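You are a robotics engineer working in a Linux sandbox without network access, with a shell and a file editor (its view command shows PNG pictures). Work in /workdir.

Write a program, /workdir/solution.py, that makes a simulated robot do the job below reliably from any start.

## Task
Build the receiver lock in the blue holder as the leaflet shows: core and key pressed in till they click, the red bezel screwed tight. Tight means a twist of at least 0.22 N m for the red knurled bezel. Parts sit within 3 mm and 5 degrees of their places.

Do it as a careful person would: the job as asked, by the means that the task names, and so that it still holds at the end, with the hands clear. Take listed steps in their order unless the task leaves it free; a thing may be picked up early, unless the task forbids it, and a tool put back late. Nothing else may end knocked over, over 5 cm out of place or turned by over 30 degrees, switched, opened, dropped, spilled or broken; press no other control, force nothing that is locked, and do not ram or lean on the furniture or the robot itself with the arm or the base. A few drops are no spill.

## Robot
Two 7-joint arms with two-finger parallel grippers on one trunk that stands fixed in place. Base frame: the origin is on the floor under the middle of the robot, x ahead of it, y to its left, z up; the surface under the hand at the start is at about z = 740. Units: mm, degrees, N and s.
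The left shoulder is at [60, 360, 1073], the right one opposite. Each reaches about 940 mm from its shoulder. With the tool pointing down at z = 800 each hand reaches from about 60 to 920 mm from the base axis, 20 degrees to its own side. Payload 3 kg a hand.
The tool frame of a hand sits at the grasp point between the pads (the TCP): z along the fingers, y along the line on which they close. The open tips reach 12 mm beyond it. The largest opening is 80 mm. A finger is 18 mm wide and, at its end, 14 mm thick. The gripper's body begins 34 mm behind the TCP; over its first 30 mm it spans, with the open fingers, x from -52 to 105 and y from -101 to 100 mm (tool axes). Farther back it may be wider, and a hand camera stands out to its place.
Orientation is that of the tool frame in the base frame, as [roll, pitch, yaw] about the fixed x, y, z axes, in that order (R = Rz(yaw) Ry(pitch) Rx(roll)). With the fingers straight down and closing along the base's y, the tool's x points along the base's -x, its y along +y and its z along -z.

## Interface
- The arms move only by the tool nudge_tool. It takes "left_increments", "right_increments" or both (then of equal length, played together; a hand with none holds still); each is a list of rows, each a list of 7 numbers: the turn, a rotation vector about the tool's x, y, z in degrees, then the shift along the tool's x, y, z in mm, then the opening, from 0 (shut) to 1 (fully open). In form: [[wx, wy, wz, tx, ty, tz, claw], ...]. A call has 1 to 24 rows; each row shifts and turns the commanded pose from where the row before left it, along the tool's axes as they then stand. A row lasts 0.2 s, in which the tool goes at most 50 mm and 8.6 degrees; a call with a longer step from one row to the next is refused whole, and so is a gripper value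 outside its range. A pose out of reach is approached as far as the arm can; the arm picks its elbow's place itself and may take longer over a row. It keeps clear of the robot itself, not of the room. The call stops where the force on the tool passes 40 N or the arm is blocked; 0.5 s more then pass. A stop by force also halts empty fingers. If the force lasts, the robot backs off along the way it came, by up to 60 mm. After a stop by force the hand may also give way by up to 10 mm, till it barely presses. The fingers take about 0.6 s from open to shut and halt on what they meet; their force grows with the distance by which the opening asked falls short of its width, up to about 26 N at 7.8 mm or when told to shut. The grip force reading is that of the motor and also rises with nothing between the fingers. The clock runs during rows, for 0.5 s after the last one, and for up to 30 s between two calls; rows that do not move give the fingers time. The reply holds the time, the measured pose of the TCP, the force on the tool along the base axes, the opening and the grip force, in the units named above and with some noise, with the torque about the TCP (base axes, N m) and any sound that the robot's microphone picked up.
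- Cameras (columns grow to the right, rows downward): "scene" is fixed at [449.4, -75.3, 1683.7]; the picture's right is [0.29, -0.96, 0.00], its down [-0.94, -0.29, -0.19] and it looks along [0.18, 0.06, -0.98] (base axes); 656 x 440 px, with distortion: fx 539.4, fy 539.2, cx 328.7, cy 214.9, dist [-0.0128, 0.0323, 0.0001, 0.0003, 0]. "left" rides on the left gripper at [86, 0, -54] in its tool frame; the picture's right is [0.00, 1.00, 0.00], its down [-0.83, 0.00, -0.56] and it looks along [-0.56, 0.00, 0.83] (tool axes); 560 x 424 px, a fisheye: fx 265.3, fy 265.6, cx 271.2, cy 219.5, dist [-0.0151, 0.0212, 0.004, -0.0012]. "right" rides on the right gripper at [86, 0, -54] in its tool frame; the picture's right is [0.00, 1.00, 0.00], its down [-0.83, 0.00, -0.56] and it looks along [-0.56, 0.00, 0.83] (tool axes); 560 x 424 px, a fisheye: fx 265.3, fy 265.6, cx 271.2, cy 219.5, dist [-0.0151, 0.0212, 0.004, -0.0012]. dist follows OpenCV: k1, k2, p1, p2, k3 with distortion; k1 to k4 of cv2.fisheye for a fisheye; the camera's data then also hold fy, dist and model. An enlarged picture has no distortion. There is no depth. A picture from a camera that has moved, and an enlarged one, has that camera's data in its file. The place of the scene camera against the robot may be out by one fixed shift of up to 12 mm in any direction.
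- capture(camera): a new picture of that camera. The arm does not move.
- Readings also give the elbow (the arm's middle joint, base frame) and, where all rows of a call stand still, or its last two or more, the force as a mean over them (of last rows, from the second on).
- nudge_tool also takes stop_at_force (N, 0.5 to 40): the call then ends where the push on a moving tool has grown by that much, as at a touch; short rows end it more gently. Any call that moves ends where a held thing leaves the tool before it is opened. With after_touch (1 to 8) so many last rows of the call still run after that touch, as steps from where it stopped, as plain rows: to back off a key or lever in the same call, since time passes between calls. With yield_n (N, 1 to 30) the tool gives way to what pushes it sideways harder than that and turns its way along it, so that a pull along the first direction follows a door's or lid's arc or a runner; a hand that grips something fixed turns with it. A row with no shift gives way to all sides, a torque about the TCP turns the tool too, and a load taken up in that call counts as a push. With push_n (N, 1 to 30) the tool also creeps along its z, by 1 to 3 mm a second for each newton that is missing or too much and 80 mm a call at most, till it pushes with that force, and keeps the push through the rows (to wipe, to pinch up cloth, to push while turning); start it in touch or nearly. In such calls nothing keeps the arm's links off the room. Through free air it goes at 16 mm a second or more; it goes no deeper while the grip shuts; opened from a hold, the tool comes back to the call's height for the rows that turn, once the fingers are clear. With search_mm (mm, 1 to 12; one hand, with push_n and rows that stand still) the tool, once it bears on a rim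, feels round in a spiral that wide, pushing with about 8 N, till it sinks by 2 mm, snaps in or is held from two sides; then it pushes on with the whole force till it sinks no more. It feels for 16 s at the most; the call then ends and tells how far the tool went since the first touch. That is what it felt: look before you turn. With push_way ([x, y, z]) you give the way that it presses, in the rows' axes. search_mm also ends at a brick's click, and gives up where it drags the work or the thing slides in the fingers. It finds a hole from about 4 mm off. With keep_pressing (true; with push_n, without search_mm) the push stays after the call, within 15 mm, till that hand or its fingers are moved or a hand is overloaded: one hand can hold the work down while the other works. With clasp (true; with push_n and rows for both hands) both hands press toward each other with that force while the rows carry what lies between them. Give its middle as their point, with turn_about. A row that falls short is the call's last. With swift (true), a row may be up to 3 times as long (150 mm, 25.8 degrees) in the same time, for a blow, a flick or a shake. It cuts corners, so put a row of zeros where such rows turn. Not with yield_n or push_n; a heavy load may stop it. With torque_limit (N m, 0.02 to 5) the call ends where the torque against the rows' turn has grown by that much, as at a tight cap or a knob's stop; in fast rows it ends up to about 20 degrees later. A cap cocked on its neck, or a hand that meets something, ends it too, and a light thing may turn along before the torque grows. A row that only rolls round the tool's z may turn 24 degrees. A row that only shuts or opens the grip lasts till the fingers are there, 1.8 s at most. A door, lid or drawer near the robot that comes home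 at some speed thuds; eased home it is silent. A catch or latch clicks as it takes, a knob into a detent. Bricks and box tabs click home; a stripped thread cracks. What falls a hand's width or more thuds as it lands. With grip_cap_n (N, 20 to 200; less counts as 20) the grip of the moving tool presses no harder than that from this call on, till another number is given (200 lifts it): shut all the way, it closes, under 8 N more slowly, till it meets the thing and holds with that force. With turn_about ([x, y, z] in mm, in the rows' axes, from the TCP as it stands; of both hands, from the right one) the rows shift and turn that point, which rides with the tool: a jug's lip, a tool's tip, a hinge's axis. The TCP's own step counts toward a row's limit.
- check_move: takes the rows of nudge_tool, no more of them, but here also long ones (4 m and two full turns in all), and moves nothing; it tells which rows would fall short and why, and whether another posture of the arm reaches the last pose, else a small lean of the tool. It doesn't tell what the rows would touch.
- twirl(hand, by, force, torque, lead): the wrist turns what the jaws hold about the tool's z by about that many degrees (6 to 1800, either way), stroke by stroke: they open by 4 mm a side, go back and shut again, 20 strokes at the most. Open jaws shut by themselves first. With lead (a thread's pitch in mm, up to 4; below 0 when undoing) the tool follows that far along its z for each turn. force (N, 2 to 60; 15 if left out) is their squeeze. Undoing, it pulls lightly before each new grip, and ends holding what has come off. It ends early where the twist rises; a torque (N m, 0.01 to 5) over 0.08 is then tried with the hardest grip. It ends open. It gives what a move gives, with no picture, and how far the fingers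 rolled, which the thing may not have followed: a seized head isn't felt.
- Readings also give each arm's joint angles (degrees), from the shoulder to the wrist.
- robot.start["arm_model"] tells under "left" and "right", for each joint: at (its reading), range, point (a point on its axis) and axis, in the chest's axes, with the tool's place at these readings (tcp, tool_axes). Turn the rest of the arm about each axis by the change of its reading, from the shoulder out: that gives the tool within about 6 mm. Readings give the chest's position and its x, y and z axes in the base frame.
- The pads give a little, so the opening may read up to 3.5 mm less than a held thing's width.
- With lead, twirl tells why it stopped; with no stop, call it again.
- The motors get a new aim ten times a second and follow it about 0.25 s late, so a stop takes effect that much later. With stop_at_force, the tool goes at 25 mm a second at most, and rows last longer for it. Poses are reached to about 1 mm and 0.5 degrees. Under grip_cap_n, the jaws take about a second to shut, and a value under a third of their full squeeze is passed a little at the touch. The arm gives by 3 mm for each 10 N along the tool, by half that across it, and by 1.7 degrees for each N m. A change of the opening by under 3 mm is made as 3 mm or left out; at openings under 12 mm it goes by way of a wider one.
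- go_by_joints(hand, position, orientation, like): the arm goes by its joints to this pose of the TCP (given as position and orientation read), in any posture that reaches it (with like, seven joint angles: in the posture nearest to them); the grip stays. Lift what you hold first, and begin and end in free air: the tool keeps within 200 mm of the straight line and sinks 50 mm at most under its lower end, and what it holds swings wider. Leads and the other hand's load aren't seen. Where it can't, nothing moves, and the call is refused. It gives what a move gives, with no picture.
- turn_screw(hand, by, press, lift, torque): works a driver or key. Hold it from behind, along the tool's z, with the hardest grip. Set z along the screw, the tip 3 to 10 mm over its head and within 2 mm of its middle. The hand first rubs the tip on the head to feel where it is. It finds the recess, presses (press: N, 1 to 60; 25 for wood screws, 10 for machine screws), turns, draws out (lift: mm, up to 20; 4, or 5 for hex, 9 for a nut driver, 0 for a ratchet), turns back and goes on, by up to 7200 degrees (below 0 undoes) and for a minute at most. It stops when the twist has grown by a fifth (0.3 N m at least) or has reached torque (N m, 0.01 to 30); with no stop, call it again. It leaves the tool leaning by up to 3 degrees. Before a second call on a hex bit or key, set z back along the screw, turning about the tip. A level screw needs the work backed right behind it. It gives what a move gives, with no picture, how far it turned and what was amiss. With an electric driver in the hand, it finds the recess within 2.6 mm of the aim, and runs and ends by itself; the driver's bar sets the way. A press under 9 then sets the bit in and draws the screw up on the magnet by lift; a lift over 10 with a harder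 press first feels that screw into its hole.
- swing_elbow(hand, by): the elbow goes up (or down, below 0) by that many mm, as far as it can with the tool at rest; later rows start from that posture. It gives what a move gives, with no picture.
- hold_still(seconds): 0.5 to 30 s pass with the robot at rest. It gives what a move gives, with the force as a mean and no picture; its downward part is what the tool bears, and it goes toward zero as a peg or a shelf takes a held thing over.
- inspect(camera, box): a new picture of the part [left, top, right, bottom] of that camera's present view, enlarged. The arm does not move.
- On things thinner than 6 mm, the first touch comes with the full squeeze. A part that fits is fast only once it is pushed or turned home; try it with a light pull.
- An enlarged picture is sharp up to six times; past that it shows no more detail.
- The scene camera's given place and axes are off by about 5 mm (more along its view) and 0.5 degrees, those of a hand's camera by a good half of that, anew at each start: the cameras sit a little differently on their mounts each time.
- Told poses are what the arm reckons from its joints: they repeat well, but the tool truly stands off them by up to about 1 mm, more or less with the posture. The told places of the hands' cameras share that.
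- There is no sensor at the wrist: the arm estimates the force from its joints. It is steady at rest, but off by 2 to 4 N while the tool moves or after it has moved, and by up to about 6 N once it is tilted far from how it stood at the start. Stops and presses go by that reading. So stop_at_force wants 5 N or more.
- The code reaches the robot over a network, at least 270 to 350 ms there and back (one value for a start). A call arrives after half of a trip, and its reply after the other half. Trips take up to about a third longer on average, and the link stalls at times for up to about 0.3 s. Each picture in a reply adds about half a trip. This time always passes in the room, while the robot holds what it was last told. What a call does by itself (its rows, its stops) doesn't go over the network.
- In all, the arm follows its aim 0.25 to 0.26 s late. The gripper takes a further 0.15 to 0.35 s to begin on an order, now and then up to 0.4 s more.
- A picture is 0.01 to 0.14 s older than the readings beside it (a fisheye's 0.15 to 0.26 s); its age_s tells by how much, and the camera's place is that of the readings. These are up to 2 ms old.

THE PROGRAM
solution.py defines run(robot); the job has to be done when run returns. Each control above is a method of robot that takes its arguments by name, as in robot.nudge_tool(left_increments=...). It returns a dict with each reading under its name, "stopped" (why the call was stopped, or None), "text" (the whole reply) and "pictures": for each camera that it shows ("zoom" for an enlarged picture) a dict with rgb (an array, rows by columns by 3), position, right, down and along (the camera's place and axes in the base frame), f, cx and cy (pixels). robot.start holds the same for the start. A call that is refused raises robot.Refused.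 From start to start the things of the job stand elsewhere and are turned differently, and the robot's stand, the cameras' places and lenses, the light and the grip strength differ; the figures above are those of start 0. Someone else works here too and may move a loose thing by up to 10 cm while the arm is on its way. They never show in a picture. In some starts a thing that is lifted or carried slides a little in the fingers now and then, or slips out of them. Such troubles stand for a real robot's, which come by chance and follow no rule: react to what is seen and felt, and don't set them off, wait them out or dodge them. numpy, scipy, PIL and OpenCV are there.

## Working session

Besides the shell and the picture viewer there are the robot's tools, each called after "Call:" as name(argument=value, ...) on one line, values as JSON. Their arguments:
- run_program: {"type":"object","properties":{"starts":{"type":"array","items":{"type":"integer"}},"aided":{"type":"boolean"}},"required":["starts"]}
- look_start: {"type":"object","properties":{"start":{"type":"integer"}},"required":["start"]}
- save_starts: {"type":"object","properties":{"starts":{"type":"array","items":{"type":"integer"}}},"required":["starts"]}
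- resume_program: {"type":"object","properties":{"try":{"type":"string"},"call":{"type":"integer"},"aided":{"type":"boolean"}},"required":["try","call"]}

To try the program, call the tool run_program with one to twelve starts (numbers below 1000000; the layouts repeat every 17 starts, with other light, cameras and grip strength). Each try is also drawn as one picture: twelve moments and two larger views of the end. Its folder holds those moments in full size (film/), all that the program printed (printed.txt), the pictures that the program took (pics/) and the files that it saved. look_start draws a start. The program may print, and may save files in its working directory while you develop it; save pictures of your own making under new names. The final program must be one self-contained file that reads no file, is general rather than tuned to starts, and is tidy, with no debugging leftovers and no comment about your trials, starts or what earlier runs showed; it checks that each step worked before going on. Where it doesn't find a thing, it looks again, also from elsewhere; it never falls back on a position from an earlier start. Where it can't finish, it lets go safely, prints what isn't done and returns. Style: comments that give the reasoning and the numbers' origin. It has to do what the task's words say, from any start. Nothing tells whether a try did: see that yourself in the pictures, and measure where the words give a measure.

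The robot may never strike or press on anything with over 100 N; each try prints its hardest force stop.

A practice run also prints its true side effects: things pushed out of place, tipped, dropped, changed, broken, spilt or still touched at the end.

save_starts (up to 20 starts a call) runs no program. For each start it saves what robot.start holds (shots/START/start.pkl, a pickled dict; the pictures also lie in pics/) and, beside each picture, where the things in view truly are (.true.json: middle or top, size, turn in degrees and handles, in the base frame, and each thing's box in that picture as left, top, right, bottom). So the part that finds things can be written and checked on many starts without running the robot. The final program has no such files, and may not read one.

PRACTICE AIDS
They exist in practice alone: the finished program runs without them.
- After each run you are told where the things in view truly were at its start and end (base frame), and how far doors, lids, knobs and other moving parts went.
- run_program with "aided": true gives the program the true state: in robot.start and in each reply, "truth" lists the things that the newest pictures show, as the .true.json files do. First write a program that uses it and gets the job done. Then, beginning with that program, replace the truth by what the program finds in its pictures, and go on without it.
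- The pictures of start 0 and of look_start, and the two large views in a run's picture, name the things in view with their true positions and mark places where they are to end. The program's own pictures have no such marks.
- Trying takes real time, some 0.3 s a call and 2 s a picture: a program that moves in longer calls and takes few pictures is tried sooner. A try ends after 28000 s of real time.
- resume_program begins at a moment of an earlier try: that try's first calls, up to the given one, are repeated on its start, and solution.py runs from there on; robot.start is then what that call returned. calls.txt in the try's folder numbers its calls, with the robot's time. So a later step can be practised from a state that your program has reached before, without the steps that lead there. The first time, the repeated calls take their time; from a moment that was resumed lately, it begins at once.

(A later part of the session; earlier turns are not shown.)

View /workdir/pics/m0.png

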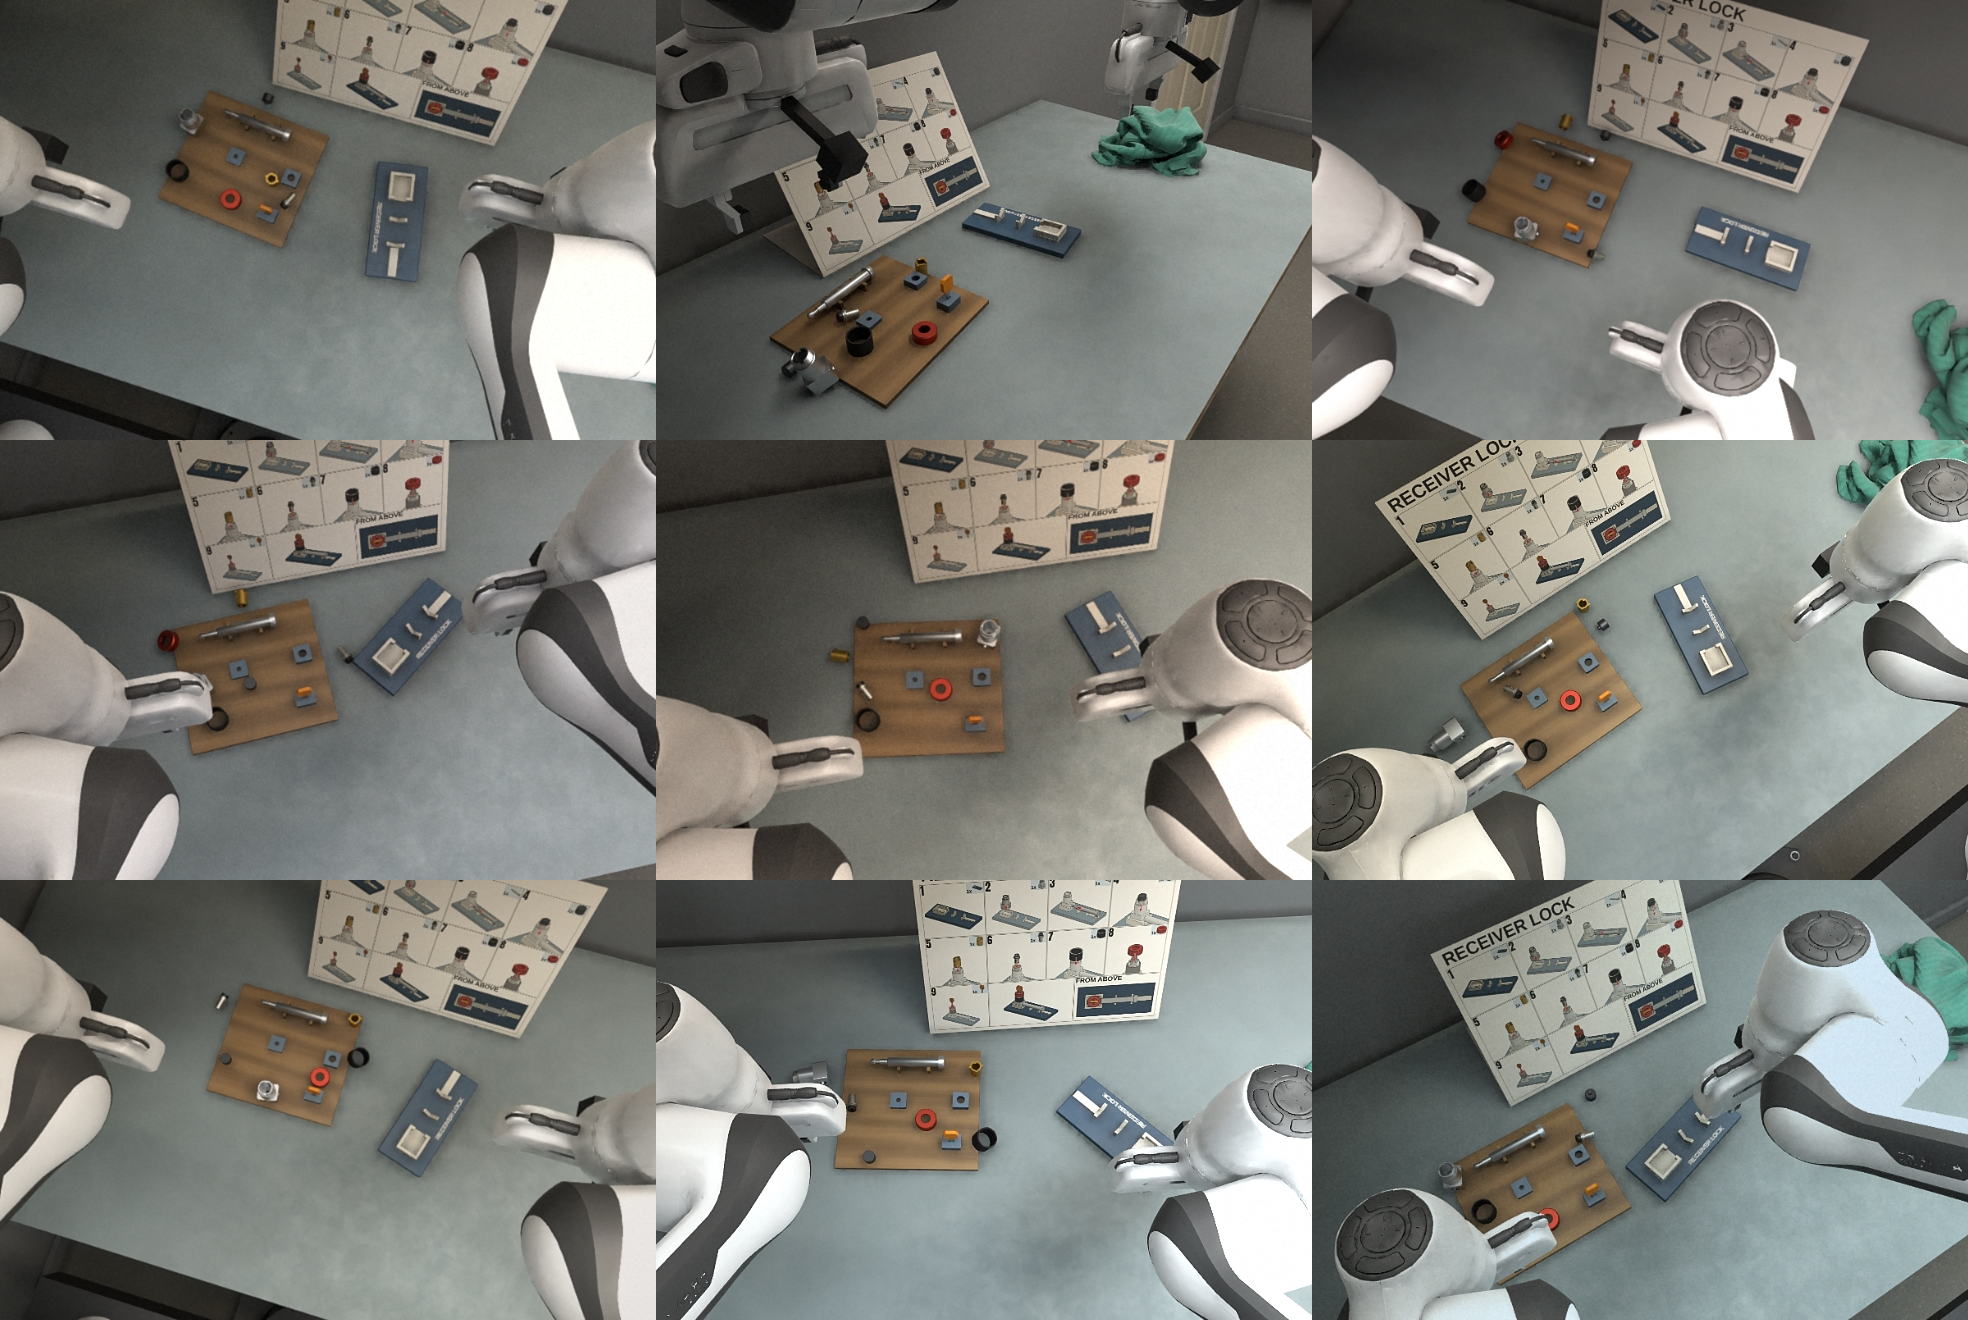

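View /workdir/pics/m1.png

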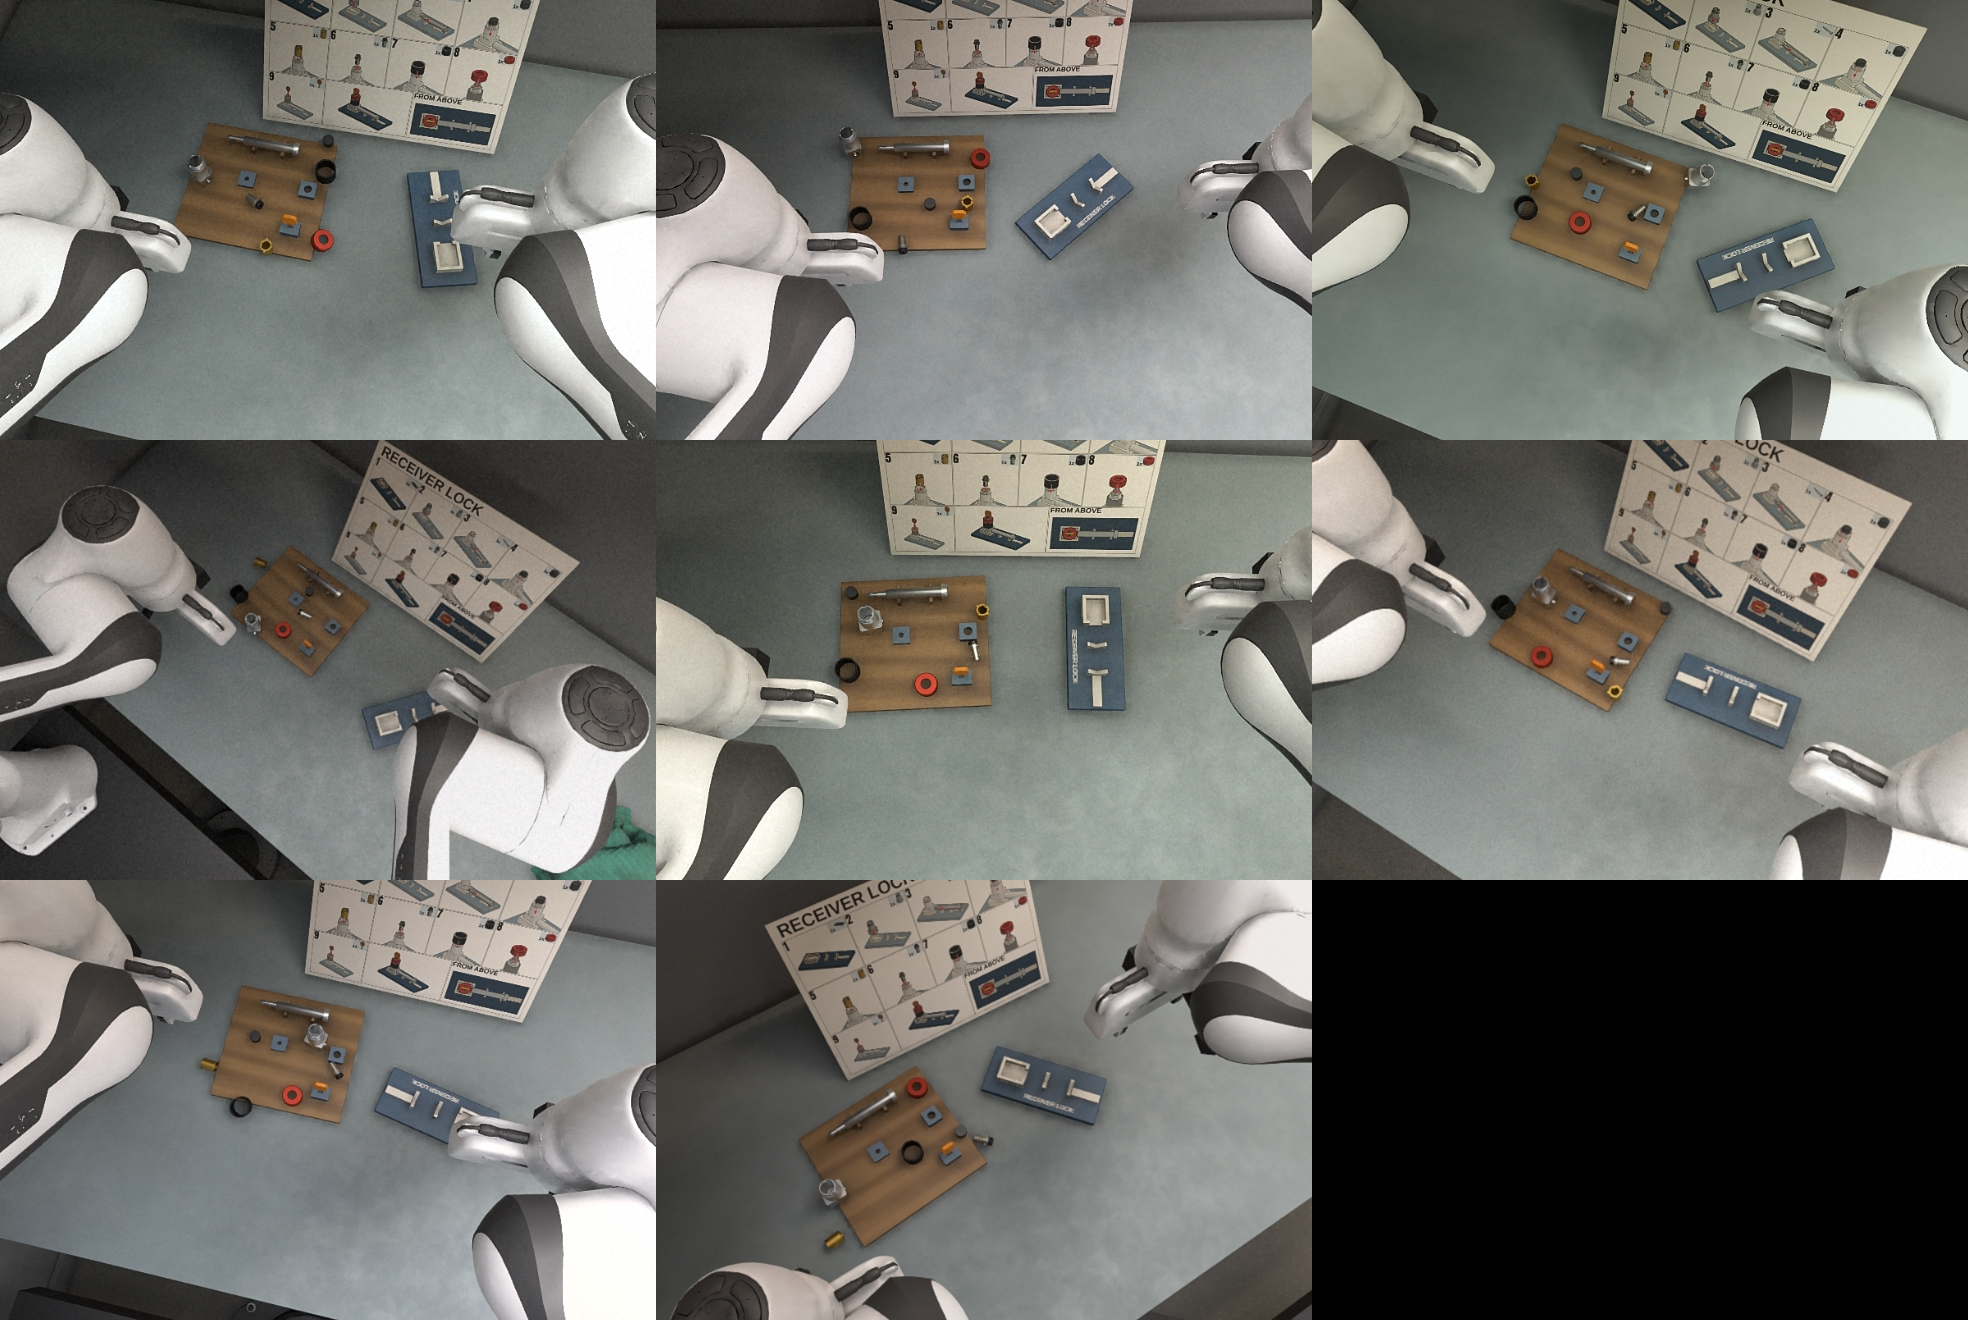

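```bash
cd /workdir; python3 -c "
import json
for i in range(17):
    seen={}
    for c in ['scene','left','right']:
        for t in json.load(open(f'shots/{i}/pics/000_{c}.true.json'))['things']:
            seen.setdefault(t['name'],t)
    print('---',i)
    for n,t in seen.items(): print('  ',n,t['centre'],t.get('size'),t.get('yaw'),t.get('tilt'),t.get('foot_top_z'))
"
```

```text
--- 0
   blue lock holder [632.0, -125.0, 756.0] [205.0, 90.0, 32.0] -170.0 0 [740.0, 772.0]
   chrome lock shell [692.0, 272.0, 779.0] [36.0, 30.0, 60.0] -14.0 0 [749.0, 809.0]
   long steel pin [725.0, 163.0, 765.0] [24.0, 24.0, 130.0] -5.0 90 [753.0, 777.0]
   dark plunger [779.0, 163.0, 750.0] [20.0, 20.0, 19.0] -93.0 90 [738.0, 761.0]
   brass barrel [635.0, 104.0, 762.0] [19.0, 25.0, 26.0] -9.0 0 [749.0, 775.0]
   rubber boot [603.0, 270.0, 762.0] [35.0, 35.0, 26.0] -8.0 0 [749.0, 775.0]
   black faced core [609.0, 67.0, 758.0] [19.0, 19.0, 32.0] -22.0 80 [746.0, 770.0]
   red knurled bezel [582.0, 164.0, 756.0] [35.0, 35.0, 15.0] -95.0 0 [749.0, 764.0]
   orange key [577.0, 94.0, 775.0] [24.0, 6.0, 53.0] -95.0 3 [749.0, 802.0]
   receiver parts board [647.0, 163.0, 752.0] [240.0, 220.0, 24.0] -95.0 0 [740.0, 764.0]
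--- 1
   blue lock holder [700.0, -174.0, 756.0] [205.0, 90.0, 32.0] 11.0 0 [740.0, 772.0]
   chrome lock shell [687.0, 294.0, 775.0] [36.0, 30.0, 60.0] -112.0 23 [740.0, 809.0]
   long steel pin [789.0, 170.0, 765.0] [24.0, 24.0, 130.0] 8.0 90 [753.0, 777.0]
   dark plunger [731.0, 300.0, 750.0] [20.0, 20.0, 19.0] 9.0 90 [736.0, 763.0]
   brass barrel [743.0, 44.0, 762.0] [19.0, 25.0, 26.0] -165.0 0 [749.0, 775.0]
   rubber boot [689.0, 217.0, 762.0] [35.0, 35.0, 26.0] 47.0 0 [749.0, 775.0]
   black faced core [748.0, 191.0, 758.0] [19.0, 19.0, 32.0] -103.0 80 [746.0, 770.0]
   red knurled bezel [636.0, 145.0, 756.0] [35.0, 35.0, 15.0] -177.0 0 [749.0, 764.0]
   orange key [658.0, 73.0, 775.0] [24.0, 6.0, 53.0] -84.0 3 [749.0, 802.0]
   receiver parts board [713.0, 154.0, 752.0] [240.0, 220.0, 24.0] -84.0 0 [740.0, 764.0]
   green t-shirt [663.0, -647.0, 781.0] None None None None
--- 2
   blue lock holder [740.0, -118.0, 756.0] [205.0, 90.0, 32.0] 90.0 0 [740.0, 772.0]
   chrome lock shell [624.0, 258.0, 779.0] [36.0, 30.0, 60.0] 102.0 0 [749.0, 809.0]
   long steel pin [793.0, 262.0, 765.0] [24.0, 24.0, 130.0] 2.0 90 [753.0, 777.0]
   dark plunger [854.0, 203.0, 750.0] [20.0, 20.0, 19.0] 88.0 90 [738.0, 761.0]
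   brass barrel [856.0, 287.0, 750.0] [19.0, 25.0, 26.0] 3.0 90 [740.0, 759.0]
   rubber boot [662.0, 384.0, 759.0] [35.0, 35.0, 26.0] 111.0 24 [738.0, 780.0]
   black faced core [630.0, 128.0, 754.0] [19.0, 19.0, 32.0] -73.0 50 [737.0, 772.0]
   red knurled bezel [777.0, 380.0, 755.0] [35.0, 35.0, 15.0] 125.0 29 [737.0, 773.0]
   orange key [651.0, 180.0, 775.0] [24.0, 6.0, 53.0] -90.0 3 [749.0, 802.0]
   receiver parts board [715.0, 255.0, 752.0] [240.0, 220.0, 24.0] -90.0 0 [740.0, 764.0]
--- 3
   blue lock holder [663.0, -221.0, 756.0] [205.0, 90.0, 32.0] -53.0 0 [740.0, 772.0]
   chrome lock shell [637.0, 139.0, 779.0] [36.0, 30.0, 60.0] 113.0 0 [749.0, 809.0]
   long steel pin [728.0, 64.0, 765.0] [24.0, 24.0, 130.0] 3.0 90 [753.0, 777.0]
   dark plunger [629.0, 59.0, 759.0] [20.0, 20.0, 19.0] -110.0 0 [749.0, 768.0]
   brass barrel [787.0, 50.0, 750.0] [19.0, 25.0, 26.0] -95.0 90 [734.0, 765.0]
   rubber boot [583.0, 121.0, 762.0] [35.0, 35.0, 26.0] -88.0 0 [749.0, 775.0]
   black faced core [652.0, -103.0, 748.0] [19.0, 19.0, 32.0] 111.0 81 [735.0, 762.0]
   red knurled bezel [733.0, 183.0, 755.0] [35.0, 35.0, 15.0] -44.0 26 [737.0, 772.0]
   orange key [590.0, -24.0, 775.0] [24.0, 6.0, 53.0] -88.0 3 [749.0, 802.0]
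   receiver parts board [651.0, 54.0, 752.0] [240.0, 220.0, 24.0] -88.0 0 [740.0, 764.0]
--- 4
   blue lock holder [638.0, -205.0, 756.0] [205.0, 90.0, 32.0] 18.0 0 [740.0, 772.0]
   chrome lock shell [704.0, 1.0, 779.0] [36.0, 30.0, 60.0] 153.0 0 [749.0, 809.0]
   long steel pin [720.0, 109.0, 765.0] [24.0, 24.0, 130.0] -5.0 90 [753.0, 777.0]
   dark plunger [763.0, 200.0, 759.0] [20.0, 20.0, 19.0] -24.0 0 [749.0, 768.0]
   brass barrel [717.0, 246.0, 750.0] [19.0, 25.0, 26.0] 162.0 90 [737.0, 763.0]
   rubber boot [603.0, 214.0, 762.0] [35.0, 35.0, 26.0] -159.0 0 [749.0, 775.0]
   black faced core [650.0, 212.0, 758.0] [19.0, 19.0, 32.0] -151.0 80 [746.0, 770.0]
   red knurled bezel [631.0, 92.0, 756.0] [35.0, 35.0, 15.0] 123.0 0 [749.0, 764.0]
   orange key [569.0, 48.0, 775.0] [24.0, 6.0, 53.0] -98.0 3 [749.0, 802.0]
   receiver parts board [642.0, 113.0, 752.0] [240.0, 220.0, 24.0] -98.0 0 [740.0, 764.0]
   receiver lock leaflet [913.0, -105.0, 873.0] [420.0, 193.0, 265.0] -92.0 0 [740.0, 1005.0]
--- 5
   blue lock holder [655.0, -177.0, 756.0] [205.0, 90.0, 32.0] -11.0 0 [740.0, 772.0]
   chrome lock shell [758.0, 286.0, 755.0] [36.0, 30.0, 60.0] -178.0 90 [740.0, 770.0]
   long steel pin [793.0, 112.0, 765.0] [24.0, 24.0, 130.0] 2.0 90 [753.0, 777.0]
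   dark plunger [770.0, -42.0, 750.0] [20.0, 20.0, 19.0] 3.0 90 [738.0, 761.0]
   brass barrel [819.0, -35.0, 753.0] [19.0, 25.0, 26.0] -47.0 0 [740.0, 766.0]
   rubber boot [650.0, 175.0, 762.0] [35.0, 35.0, 26.0] -90.0 0 [749.0, 775.0]
   black faced core [758.0, 154.0, 758.0] [19.0, 19.0, 32.0] 28.0 80 [746.0, 770.0]
   red knurled bezel [686.0, 80.0, 756.0] [35.0, 35.0, 15.0] -16.0 0 [749.0, 764.0]
   orange key [651.0, 30.0, 775.0] [24.0, 6.0, 53.0] -90.0 3 [749.0, 802.0]
   receiver parts board [715.0, 105.0, 752.0] [240.0, 220.0, 24.0] -90.0 0 [740.0, 764.0]
--- 6
   blue lock holder [622.0, -81.0, 756.0] [205.0, 90.0, 32.0] -17.0 0 [740.0, 772.0]
   chrome lock shell [580.0, 210.0, 779.0] [36.0, 30.0, 60.0] 101.0 0 [749.0, 809.0]
   long steel pin [743.0, 212.0, 765.0] [24.0, 24.0, 130.0] 2.0 90 [753.0, 777.0]
   dark plunger [619.0, 305.0, 759.0] [20.0, 20.0, 19.0] 130.0 0 [749.0, 768.0]
   brass barrel [757.0, 98.0, 762.0] [19.0, 25.0, 26.0] 18.0 0 [749.0, 775.0]
   rubber boot [691.0, 72.0, 758.0] [35.0, 35.0, 26.0] -104.0 19 [739.0, 777.0]
   black faced core [727.0, 353.0, 748.0] [19.0, 19.0, 32.0] 68.0 81 [733.0, 764.0]
   red knurled bezel [635.0, 129.0, 756.0] [35.0, 35.0, 15.0] 10.0 0 [749.0, 764.0]
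   orange key [601.0, 130.0, 775.0] [24.0, 6.0, 53.0] -90.0 3 [749.0, 802.0]
   receiver parts board [665.0, 205.0, 752.0] [240.0, 220.0, 24.0] -90.0 0 [740.0, 764.0]
--- 7
   blue lock holder [605.0, -240.0, 756.0] [205.0, 90.0, 32.0] 44.0 0 [740.0, 772.0]
   chrome lock shell [737.0, 287.0, 755.0] [36.0, 30.0, 60.0] -173.0 90 [740.0, 770.0]
   long steel pin [748.0, 117.0, 765.0] [24.0, 24.0, 130.0] -2.0 90 [753.0, 777.0]
   dark plunger [580.0, 182.0, 759.0] [20.0, 20.0, 19.0] 148.0 0 [749.0, 768.0]
   brass barrel [728.0, -2.0, 762.0] [19.0, 25.0, 26.0] 5.0 0 [749.0, 775.0]
   rubber boot [600.0, -10.0, 759.0] [35.0, 35.0, 26.0] 51.0 23 [737.0, 780.0]
   black faced core [681.0, 214.0, 758.0] [19.0, 19.0, 32.0] 4.0 80 [746.0, 770.0]
   red knurled bezel [642.0, 87.0, 756.0] [35.0, 35.0, 15.0] -74.0 0 [749.0, 764.0]
   orange key [601.0, 45.0, 775.0] [24.0, 6.0, 53.0] -94.0 3 [749.0, 802.0]
   receiver parts board [670.0, 115.0, 752.0] [240.0, 220.0, 24.0] -94.0 0 [740.0, 764.0]
--- 8
   blue lock holder [606.0, -201.0, 756.0] [205.0, 90.0, 32.0] -73.0 0 [740.0, 772.0]
   chrome lock shell [744.0, 163.0, 779.0] [36.0, 30.0, 60.0] -21.0 0 [749.0, 809.0]
   long steel pin [743.0, 62.0, 765.0] [24.0, 24.0, 130.0] 1.0 90 [753.0, 777.0]
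   dark plunger [767.0, -106.0, 750.0] [20.0, 20.0, 19.0] -125.0 180 [740.0, 759.0]
   brass barrel [608.0, 208.0, 750.0] [19.0, 25.0, 26.0] -1.0 90 [738.0, 762.0]
   rubber boot [668.0, 144.0, 762.0] [35.0, 35.0, 26.0] -117.0 0 [749.0, 775.0]
   black faced core [699.0, -58.0, 757.0] [19.0, 19.0, 32.0] -95.0 74 [744.0, 771.0]
   red knurled bezel [604.0, 62.0, 756.0] [35.0, 35.0, 15.0] -14.0 0 [749.0, 764.0]
   orange key [601.0, -20.0, 775.0] [24.0, 6.0, 53.0] -90.0 3 [749.0, 802.0]
   receiver parts board [665.0, 55.0, 752.0] [240.0, 220.0, 24.0] -90.0 0 [740.0, 764.0]
   receiver lock leaflet [919.0, -183.0, 873.0] [420.0, 193.0, 265.0] -90.0 0 [740.0, 1005.0]
--- 9
   blue lock holder [658.0, -65.0, 756.0] [205.0, 90.0, 32.0] 16.0 0 [740.0, 772.0]
   chrome lock shell [665.0, 353.0, 779.0] [36.0, 30.0, 60.0] 61.0 0 [749.0, 809.0]
   long steel pin [743.0, 262.0, 765.0] [24.0, 24.0, 130.0] 1.0 90 [753.0, 777.0]
   dark plunger [773.0, 152.0, 759.0] [20.0, 20.0, 19.0] 84.0 0 [749.0, 768.0]
   brass barrel [557.0, 209.0, 762.0] [19.0, 25.0, 26.0] -88.0 0 [749.0, 775.0]
   rubber boot [713.0, 144.0, 762.0] [35.0, 35.0, 26.0] 173.0 0 [749.0, 775.0]
   black faced core [636.0, 251.0, 758.0] [19.0, 19.0, 32.0] 62.0 80 [746.0, 770.0]
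   red knurled bezel [591.0, 124.0, 753.0] [35.0, 35.0, 15.0] 162.0 19 [739.0, 767.0]
   orange key [601.0, 180.0, 775.0] [24.0, 6.0, 53.0] -90.0 3 [749.0, 802.0]
   receiver parts board [665.0, 255.0, 752.0] [240.0, 220.0, 24.0] -90.0 0 [740.0, 764.0]
--- 10
   blue lock holder [732.0, -124.0, 756.0] [205.0, 90.0, 32.0] -50.0 0 [740.0, 772.0]
   chrome lock shell [851.0, 274.0, 779.0] [36.0, 30.0, 60.0] -158.0 0 [749.0, 809.0]
   long steel pin [843.0, 162.0, 765.0] [24.0, 24.0, 130.0] 1.0 90 [753.0, 777.0]
   dark plunger [733.0, 131.0, 759.0] [20.0, 20.0, 19.0] 160.0 0 [749.0, 768.0]
   brass barrel [732.0, 66.0, 762.0] [19.0, 25.0, 26.0] 85.0 0 [749.0, 775.0]
   rubber boot [709.0, 250.0, 762.0] [35.0, 35.0, 26.0] 39.0 0 [749.0, 775.0]
   black faced core [662.0, 177.0, 758.0] [19.0, 19.0, 32.0] 9.0 80 [746.0, 770.0]
   red knurled bezel [822.0, 42.0, 756.0] [35.0, 35.0, 15.0] -171.0 0 [749.0, 764.0]
   orange key [701.0, 80.0, 775.0] [24.0, 6.0, 53.0] -90.0 3 [749.0, 802.0]
   receiver parts board [765.0, 155.0, 752.0] [240.0, 220.0, 24.0] -90.0 0 [740.0, 764.0]
   green t-shirt [713.0, -647.0, 781.0] None None None None
--- 11
   blue lock holder [711.0, -179.0, 756.0] [205.0, 90.0, 32.0] 131.0 0 [740.0, 772.0]
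   chrome lock shell [807.0, -32.0, 775.0] [36.0, 30.0, 60.0] -65.0 16 [740.0, 810.0]
   long steel pin [793.0, 112.0, 765.0] [24.0, 24.0, 130.0] 3.0 90 [753.0, 777.0]
   dark plunger [743.0, 162.0, 759.0] [20.0, 20.0, 19.0] -153.0 0 [749.0, 768.0]
   brass barrel [703.0, 224.0, 762.0] [19.0, 25.0, 26.0] -177.0 0 [749.0, 775.0]
   rubber boot [659.0, 217.0, 762.0] [35.0, 35.0, 26.0] 82.0 0 [749.0, 775.0]
   black faced core [717.0, 45.0, 758.0] [19.0, 19.0, 32.0] -25.0 80 [746.0, 770.0]
   red knurled bezel [668.0, 125.0, 756.0] [35.0, 35.0, 15.0] 94.0 0 [749.0, 764.0]
   orange key [651.0, 30.0, 775.0] [24.0, 6.0, 53.0] -90.0 3 [749.0, 802.0]
   receiver parts board [715.0, 105.0, 752.0] [240.0, 220.0, 24.0] -90.0 0 [740.0, 764.0]
--- 12
   blue lock holder [625.0, -143.0, 756.0] [205.0, 90.0, 32.0] -36.0 0 [740.0, 772.0]
   chrome lock shell [568.0, 257.0, 779.0] [36.0, 30.0, 60.0] -138.0 0 [749.0, 809.0]
   long steel pin [743.0, 212.0, 765.0] [24.0, 24.0, 130.0] 1.0 90 [753.0, 777.0]
   dark plunger [707.0, 211.0, 759.0] [20.0, 20.0, 19.0] -104.0 0 [749.0, 768.0]
   brass barrel [694.0, 350.0, 750.0] [19.0, 25.0, 26.0] 14.0 90 [739.0, 760.0]
   rubber boot [603.0, 335.0, 759.0] [35.0, 35.0, 26.0] 116.0 23 [738.0, 780.0]
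   black faced core [659.0, 185.0, 758.0] [19.0, 19.0, 32.0] -74.0 80 [746.0, 770.0]
   red knurled bezel [600.0, 200.0, 756.0] [35.0, 35.0, 15.0] -90.0 0 [749.0, 764.0]
   orange key [601.0, 130.0, 775.0] [24.0, 6.0, 53.0] -90.0 3 [749.0, 802.0]
   receiver parts board [665.0, 205.0, 752.0] [240.0, 220.0, 24.0] -90.0 0 [740.0, 764.0]
   receiver lock leaflet [909.0, 17.0, 873.0] [420.0, 193.0, 265.0] -88.0 0 [740.0, 1005.0]
--- 13
   blue lock holder [662.0, -140.0, 756.0] [205.0, 90.0, 32.0] -179.0 0 [740.0, 772.0]
   chrome lock shell [683.0, 221.0, 779.0] [36.0, 30.0, 60.0] 106.0 0 [749.0, 809.0]
   long steel pin [735.0, 165.0, 765.0] [24.0, 24.0, 130.0] 7.0 90 [753.0, 777.0]
   dark plunger [733.0, 258.0, 759.0] [20.0, 20.0, 19.0] 161.0 0 [749.0, 768.0]
   brass barrel [709.0, 42.0, 762.0] [19.0, 25.0, 26.0] -35.0 0 [749.0, 775.0]
   rubber boot [603.0, 250.0, 762.0] [35.0, 35.0, 26.0] 49.0 0 [749.0, 775.0]
   black faced core [645.0, 52.0, 758.0] [19.0, 19.0, 32.0] -165.0 80 [746.0, 770.0]
   red knurled bezel [586.0, 125.0, 756.0] [35.0, 35.0, 15.0] 12.0 0 [749.0, 764.0]
   orange key [602.0, 71.0, 775.0] [24.0, 6.0, 53.0] -85.0 3 [749.0, 802.0]
   receiver parts board [658.0, 151.0, 752.0] [240.0, 220.0, 24.0] -85.0 0 [740.0, 764.0]
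--- 14
   blue lock holder [781.0, -32.0, 756.0] [205.0, 90.0, 32.0] 96.0 0 [740.0, 772.0]
   chrome lock shell [782.0, 335.0, 779.0] [36.0, 30.0, 60.0] -90.0 0 [749.0, 809.0]
   long steel pin [850.0, 261.0, 765.0] [24.0, 24.0, 130.0] 1.0 90 [753.0, 777.0]
   dark plunger [865.0, 141.0, 759.0] [20.0, 20.0, 19.0] 161.0 0 [749.0, 768.0]
   brass barrel [690.0, 137.0, 762.0] [19.0, 25.0, 26.0] -140.0 0 [749.0, 775.0]
   rubber boot [730.0, 387.0, 758.0] [35.0, 35.0, 26.0] 32.0 21 [738.0, 779.0]
   black faced core [744.0, 161.0, 758.0] [19.0, 19.0, 32.0] -63.0 80 [746.0, 770.0]
   red knurled bezel [686.0, 278.0, 756.0] [35.0, 35.0, 15.0] 50.0 0 [749.0, 764.0]
   orange key [708.0, 180.0, 775.0] [24.0, 6.0, 53.0] -90.0 3 [749.0, 802.0]
   receiver parts board [772.0, 255.0, 752.0] [240.0, 220.0, 24.0] -90.0 0 [740.0, 764.0]
--- 15
   blue lock holder [613.0, -129.0, 756.0] [205.0, 90.0, 32.0] 78.0 0 [740.0, 772.0]
   chrome lock shell [694.0, 110.0, 779.0] [36.0, 30.0, 60.0] 79.0 0 [749.0, 809.0]
   long steel pin [743.0, 162.0, 765.0] [24.0, 24.0, 130.0] 3.0 90 [753.0, 777.0]
   dark plunger [675.0, 220.0, 759.0] [20.0, 20.0, 19.0] 31.0 0 [749.0, 768.0]
   brass barrel [607.0, 290.0, 750.0] [19.0, 25.0, 26.0] -3.0 90 [737.0, 763.0]
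   rubber boot [543.0, 212.0, 758.0] [35.0, 35.0, 26.0] -1.0 21 [740.0, 776.0]
   black faced core [646.0, 63.0, 758.0] [19.0, 19.0, 32.0] 48.0 88 [748.0, 768.0]
   red knurled bezel [583.0, 128.0, 756.0] [35.0, 35.0, 15.0] -157.0 0 [749.0, 764.0]
   orange key [601.0, 80.0, 775.0] [24.0, 6.0, 53.0] -90.0 3 [749.0, 802.0]
   receiver parts board [665.0, 155.0, 752.0] [240.0, 220.0, 24.0] -90.0 0 [740.0, 764.0]
--- 16
   blue lock holder [681.0, -28.0, 756.0] [205.0, 90.0, 32.0] -140.0 0 [740.0, 772.0]
   chrome lock shell [696.0, 371.0, 779.0] [36.0, 30.0, 60.0] 89.0 0 [749.0, 809.0]
   long steel pin [793.0, 270.0, 765.0] [24.0, 24.0, 130.0] 5.0 90 [753.0, 777.0]
   dark plunger [679.0, 143.0, 759.0] [20.0, 20.0, 19.0] 98.0 0 [749.0, 768.0]
   brass barrel [632.0, 405.0, 750.0] [19.0, 25.0, 26.0] -174.0 90 [735.0, 764.0]
   rubber boot [690.0, 230.0, 762.0] [35.0, 35.0, 26.0] -46.0 0 [749.0, 775.0]
   black faced core [651.0, 116.0, 748.0] [19.0, 19.0, 32.0] -47.0 81 [736.0, 761.0]
   red knurled bezel [790.0, 167.0, 756.0] [35.0, 35.0, 15.0] -127.0 0 [749.0, 764.0]
   orange key [657.0, 179.0, 775.0] [24.0, 6.0, 53.0] -86.0 3 [749.0, 802.0]
   receiver parts board [715.0, 258.0, 752.0] [240.0, 220.0, 24.0] -86.0 0 [740.0, 764.0]
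   receiver lock leaflet [959.0, 50.0, 873.0] [420.0, 193.0, 265.0] -92.0 0 [740.0, 1005.0]
```

```bash
cd /workdir; cat > solution.py <<'EOF'
import numpy as np, cv2, os, sys
from scipy.spatial.transform import Rotation as Rot
def run(robot):
    print(os.getcwd(), sys.path, [m for m in dir(robot) if not m.startswith('__')])
    r = robot.start
    # leaflet panels from scene
    for box in [[340,0,590,230],[350,0,450,90],[400,40,500,130],[450,70,550,160],[490,100,590,190],[330,70,430,160],[380,100,480,190],[420,140,520,230]]:
        o = robot.inspect(camera='scene', box=box)
        p = o['pictures']['zoom']
        print({k:(v if k!='rgb' else v.shape) for k,v in p.items()})
    print(o['text'])
    # hand camera facing the leaflet
    def R_of(o): return Rot.from_euler('xyz', o, degrees=True).as_matrix()
    for pos in ([720,-60,960],[720,100,960]):
        hand = 'right' if pos[1]<0 else 'left'
        if hand=='left':
            robot.go_by_joints(hand='right', position=[550,-350,1050], orientation=[180,0,180])
        o = robot.go_by_joints(hand=hand, position=pos, orientation=[180,0,180])
        print(o['text'])
        o = robot.capture(camera=hand)
        print(o['text'])
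        for box in [[140,230,420,424],[0,200,280,424],[280,200,560,424]]:
            o = robot.inspect(camera=hand, box=box)
EOF
```

```text
(no output)
```

Call:
run_program(starts=[12], aided=true)

```text
start 12: the program ran to its end; ended at 15 s after 19 calls; force stops 0; side effects: none; picture: runs/003_start12/film.png
truly, at the start (base frame, mm): blue lock holder middle [625.0, -143.0, 756.0], turned -36.0 degrees; chrome lock shell middle [568.0, 257.0, 779.0], turned -138.0 degrees; long steel pin middle [743.0, 212.0, 765.0], turned 1.0 degrees; dark plunger middle [707.0, 211.0, 759.0], turned -104.0 degrees; brass barrel middle [694.0, 350.0, 750.0], turned 14.0 degrees; rubber boot middle [603.0, 335.0, 759.0], turned 116.0 degrees; black faced core middle [659.0, 185.0, 758.0], turned -74.0 degrees; red knurled bezel middle [600.0, 200.0, 756.0], turned -90.0 degrees; orange key middle [601.0, 130.0, 775.0], turned -90.0 degrees; receiver parts board middle [665.0, 205.0, 752.0], turned -90.0 degrees; receiver lock leaflet middle [909.0, 17.0, 873.0], turned -88.0 degrees
truly, at the end (base frame, mm): blue lock holder middle [625.0, -143.0, 756.0], turned -36.0 degrees; chrome lock shell middle [568.0, 257.0, 779.0], turned -138.0 degrees; long steel pin middle [743.0, 212.0, 765.0], turned 1.0 degrees; dark plunger middle [707.0, 211.0, 759.0], turned -104.0 degrees; brass barrel middle [694.0, 350.0, 750.0], turned 14.0 degrees; rubber boot middle [603.0, 335.0, 759.0], turned 116.0 degrees; black faced core middle [659.0, 185.0, 758.0], turned -74.0 degrees; red knurled bezel middle [600.0, 200.0, 756.0], turned -90.0 degrees; orange key middle [601.0, 130.0, 775.0], turned -90.0 degrees; receiver lock leaflet middle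 [909.0, 17.0, 873.0], turned -88.0 degrees; receiver parts board middle [665.0, 205.0, 752.0], turned -90.0 degrees; green t-shirt middle [613.0, -597.0, 781.0], its own corners (two of the hem, then the upper outer ends) [[744.0, -598.0, 743.0], [597.0, -621.0, 742.0], [709.0, -492.0, 741.0], [698.0, -664.0, 741.0]], the middle of its top edge [482.0, -571.0, 748.0], 13% lying open
56, 3)}
{'position': array([ 432.7,  -59.5, 1702.7]), 'right': array([ 0.6224, -0.7827,  0.    ]), 'down': array([-0.763 , -0.6067, -0.2232]), 'along': array([ 0.1747,  0.1389, -0.9748]), 'f': 2145.3, 'cx': -712.0, 'cy': 566.1, 'age_s': 0.049, 'rgb': (444, 656, 3)}
{'position': array([ 432.7,  -59.5, 1702.7]), 'right': array([ 0.6224, -0.7827,  0.    ]), 'down': array([-0.763 , -0.6067, -0.2232]), 'along': array([ 0.1747,  0.1389, -0.9748]), 'f': 2145.3, 'cx': 75.3, 'cy': 714.0, 'age_s': 0.045, 'rgb': (444, 656, 3)}
{'position': array([ 432.7,  -59.5, 1702.7]), 'right': array([ 0.6224, -0.7827,  0.    ]), 'down': array([-0.763 , -0.6067, -0.2232]), 'along': array([ 0.1747,  0.1389, -0.9748]), 'f': 2145.3, 'cx': -171.0, 'cy': 566.1, 'age_s': 0.051, 'rgb': (444, 656, 3)}
{'position': array([ 432.7,  -59.5, 1702.7]), 'right': array([ 0.6224, -0.7827,  0.    ]), 'down': array([-0.763 , -0.6067, -0.2232]), 'along': array([ 0.1747,  0.1389, -0.9748]), 'f': 2147.2, 'cx': -368.5, 'cy': 369.2, 'age_s': 0.044, 'rgb': (444, 656, 3)}
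4.92 times; it has an f, cx and cy of its own
time_s: 5.6
left_position: [488.9, 267.7, 1034.5]
left_orientation: [-180.0, 0.0, 180.0]
left_wrist_force: [0.0, -0.4, -0.6]
left_ft_torque: [0.07, 0.01, -0.03]
left_opening: 80.1
left_grip_force: 0.2
left_joint angles: [5.4, -16.3, 6.6, 142.0, 2.3, 54.2, 10.4]
left_elbow: [48.9, 352.1, 1399.0]
right_position: [719.9, -60.1, 959.1]
right_orientation: [-179.9, -0.1, 179.8]
right_wrist_force: [-0.9, 1.7, -1.5]
right_ft_torque: [-0.12, -0.32, -0.01]
right_opening: 80.1
right_grip_force: 0.0
right_joint angles: [27.4, 37.8, -4.0, 80.0, 2.7, 62.4, 23.3]
right_elbow: [291.9, -246.1, 1272.0]
chest position: [0.2, 0.2, 1073.0]
chest axes: [[1.0, 0.0002, 0.0], [-0.0002, 1.0, -0.0001], [0.0, 0.0001, 1.0]]
taken
time_s: 12.6
left_position: [719.9, 100.1, 960.1]
left_orientation: [180.0, -0.3, -179.8]
left_wrist_force: [-0.5, 0.3, -0.4]
left_ft_torque: [0.11, -0.01, -0.1]
left_opening: 80.1
left_grip_force: 0.1
left_joint angles: [26.4, 34.8, -6.3, 85.0, 4.3, 60.7, 19.4]
left_elbow: [286.2, 257.9, 1286.0]
right_position: [549.6, -350.2, 1050.1]
right_orientation: [180.0, 0.0, -179.9]
right_wrist_force: [-1.5, 0.6, -0.4]
right_ft_torque: [-0.04, -0.25, -0.01]
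right_opening: 80.1
right_grip_force: 0.2
right_joint angles: [-4.2, -8.5, 5.2, 131.5, 1.0, 56.9, 0.3]
right_elbow: [94.9, -355.1, 1398.1]
chest position: [0.2, 0.1, 1073.0]
chest axes: [[1.0, -0.0002, 0.0], [0.0002, 1.0, 0.0], [0.0, 0.0, 1.0]]
taken
```

```bash
cd /workdir; ls -R runs/003_start12 | head -60; head -c 1500 runs/003_start12/printed.txt; cat runs/003_start12/calls.txt | cut -c1-200
```

```text
runs/003_start12:
calls.txt
film
film.png
pics
printed.txt
solution.py

runs/003_start12/film:
00_0s.png
01_0s.png
02_6s.png
03_6s.png
04_6s.png
05_6s.png
06_13s.png
07_13s.png
08_13s.png
09_13s.png
10_15s.png
11_15s.png

runs/003_start12/pics:
000_left.json
000_left.png
000_right.json
000_right.png
000_scene.json
000_scene.png
001_zoom.json
001_zoom.png
002_zoom.json
002_zoom.png
003_zoom.json
003_zoom.png
004_zoom.json
004_zoom.png
005_zoom.json
005_zoom.png
006_zoom.json
006_zoom.png
007_zoom.json
007_zoom.png
008_zoom.json
008_zoom.png
011_right.json
011_right.png
012_zoom.json
012_zoom.png
013_zoom.json
013_zoom.png
014_zoom.json
014_zoom.png
018_left.json
018_left.png
019_zoom.json
019_zoom.png
020_zoom.json
020_zoom.png
021_zoom.json
{'position': array([ 432.7,  -59.5, 1702.7]), 'right': array([ 0.6224, -0.7827,  0.    ]), 'down': array([-0.763 , -0.6067, -0.2232]), 'along': array([ 0.1747,  0.1389, -0.9748]), 'f': 839.8, 'cx': 65.4, 'cy': 414.6, 'age_s': 0.047, 'rgb': (444, 656, 3)}
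{'position': array([ 432.7,  -59.5, 1702.7]), 'right': array([ 0.6224, -0.7827,  0.    ]), 'down': array([-0.763 , -0.6067, -0.2232]), 'along': array([ 0.1747,  0.1389, -0.9748]), 'f': 2145.3, 'cx': -23.1, 'cy': 1059.2, 'age_s': 0.037, 'rgb': (444, 656, 3)}
{'position': array([ 432.7,  -59.5, 1702.7]), 'right': array([ 0.6224, -0.7827,  0.    ]), 'down': array([-0.763 , -0.6067, -0.2232]), 'along': array([ 0.1747,  0.1389, -0.9748]), 'f': 2145.3, 'cx': -269.3, 'cy': 861.9, 'age_s': 0.04, 'rgb': (444, 656, 3)}
{'position': array([ 432.7,  -59.5, 1702.7]), 'right': array([ 0.6224, -0.7827,  0.    ]), 'down': array([-0.763 , -0.6067, -0.2232]), 'along': array([ 0.1747,  0.1389, -0.9748]), 'f': 2145.3, 'cx': -515.6, 'cy': 714.0, 'age_s': 0.023, 'rgb': (444, 656, 3)}
{'position': arra1 0.2 s inspect
2 0.7 s inspect
3 1.1 s inspect
4 1.6 s inspect
5 2.0 s inspect
6 2.5 s inspect
7 3.0 s inspect
8 3.5 s inspect
9 5.6 s go_by_joints
10 5.9 s capture
11 6.4 s inspect
12 6.8 s inspect
13 7.2 s inspect
14 10.0 s go_by_joints
15 12.6 s go_by_joints
16 12.9 s capture
17 13.4 s inspect
18 13.8 s inspect
19 14.3 s inspect
```

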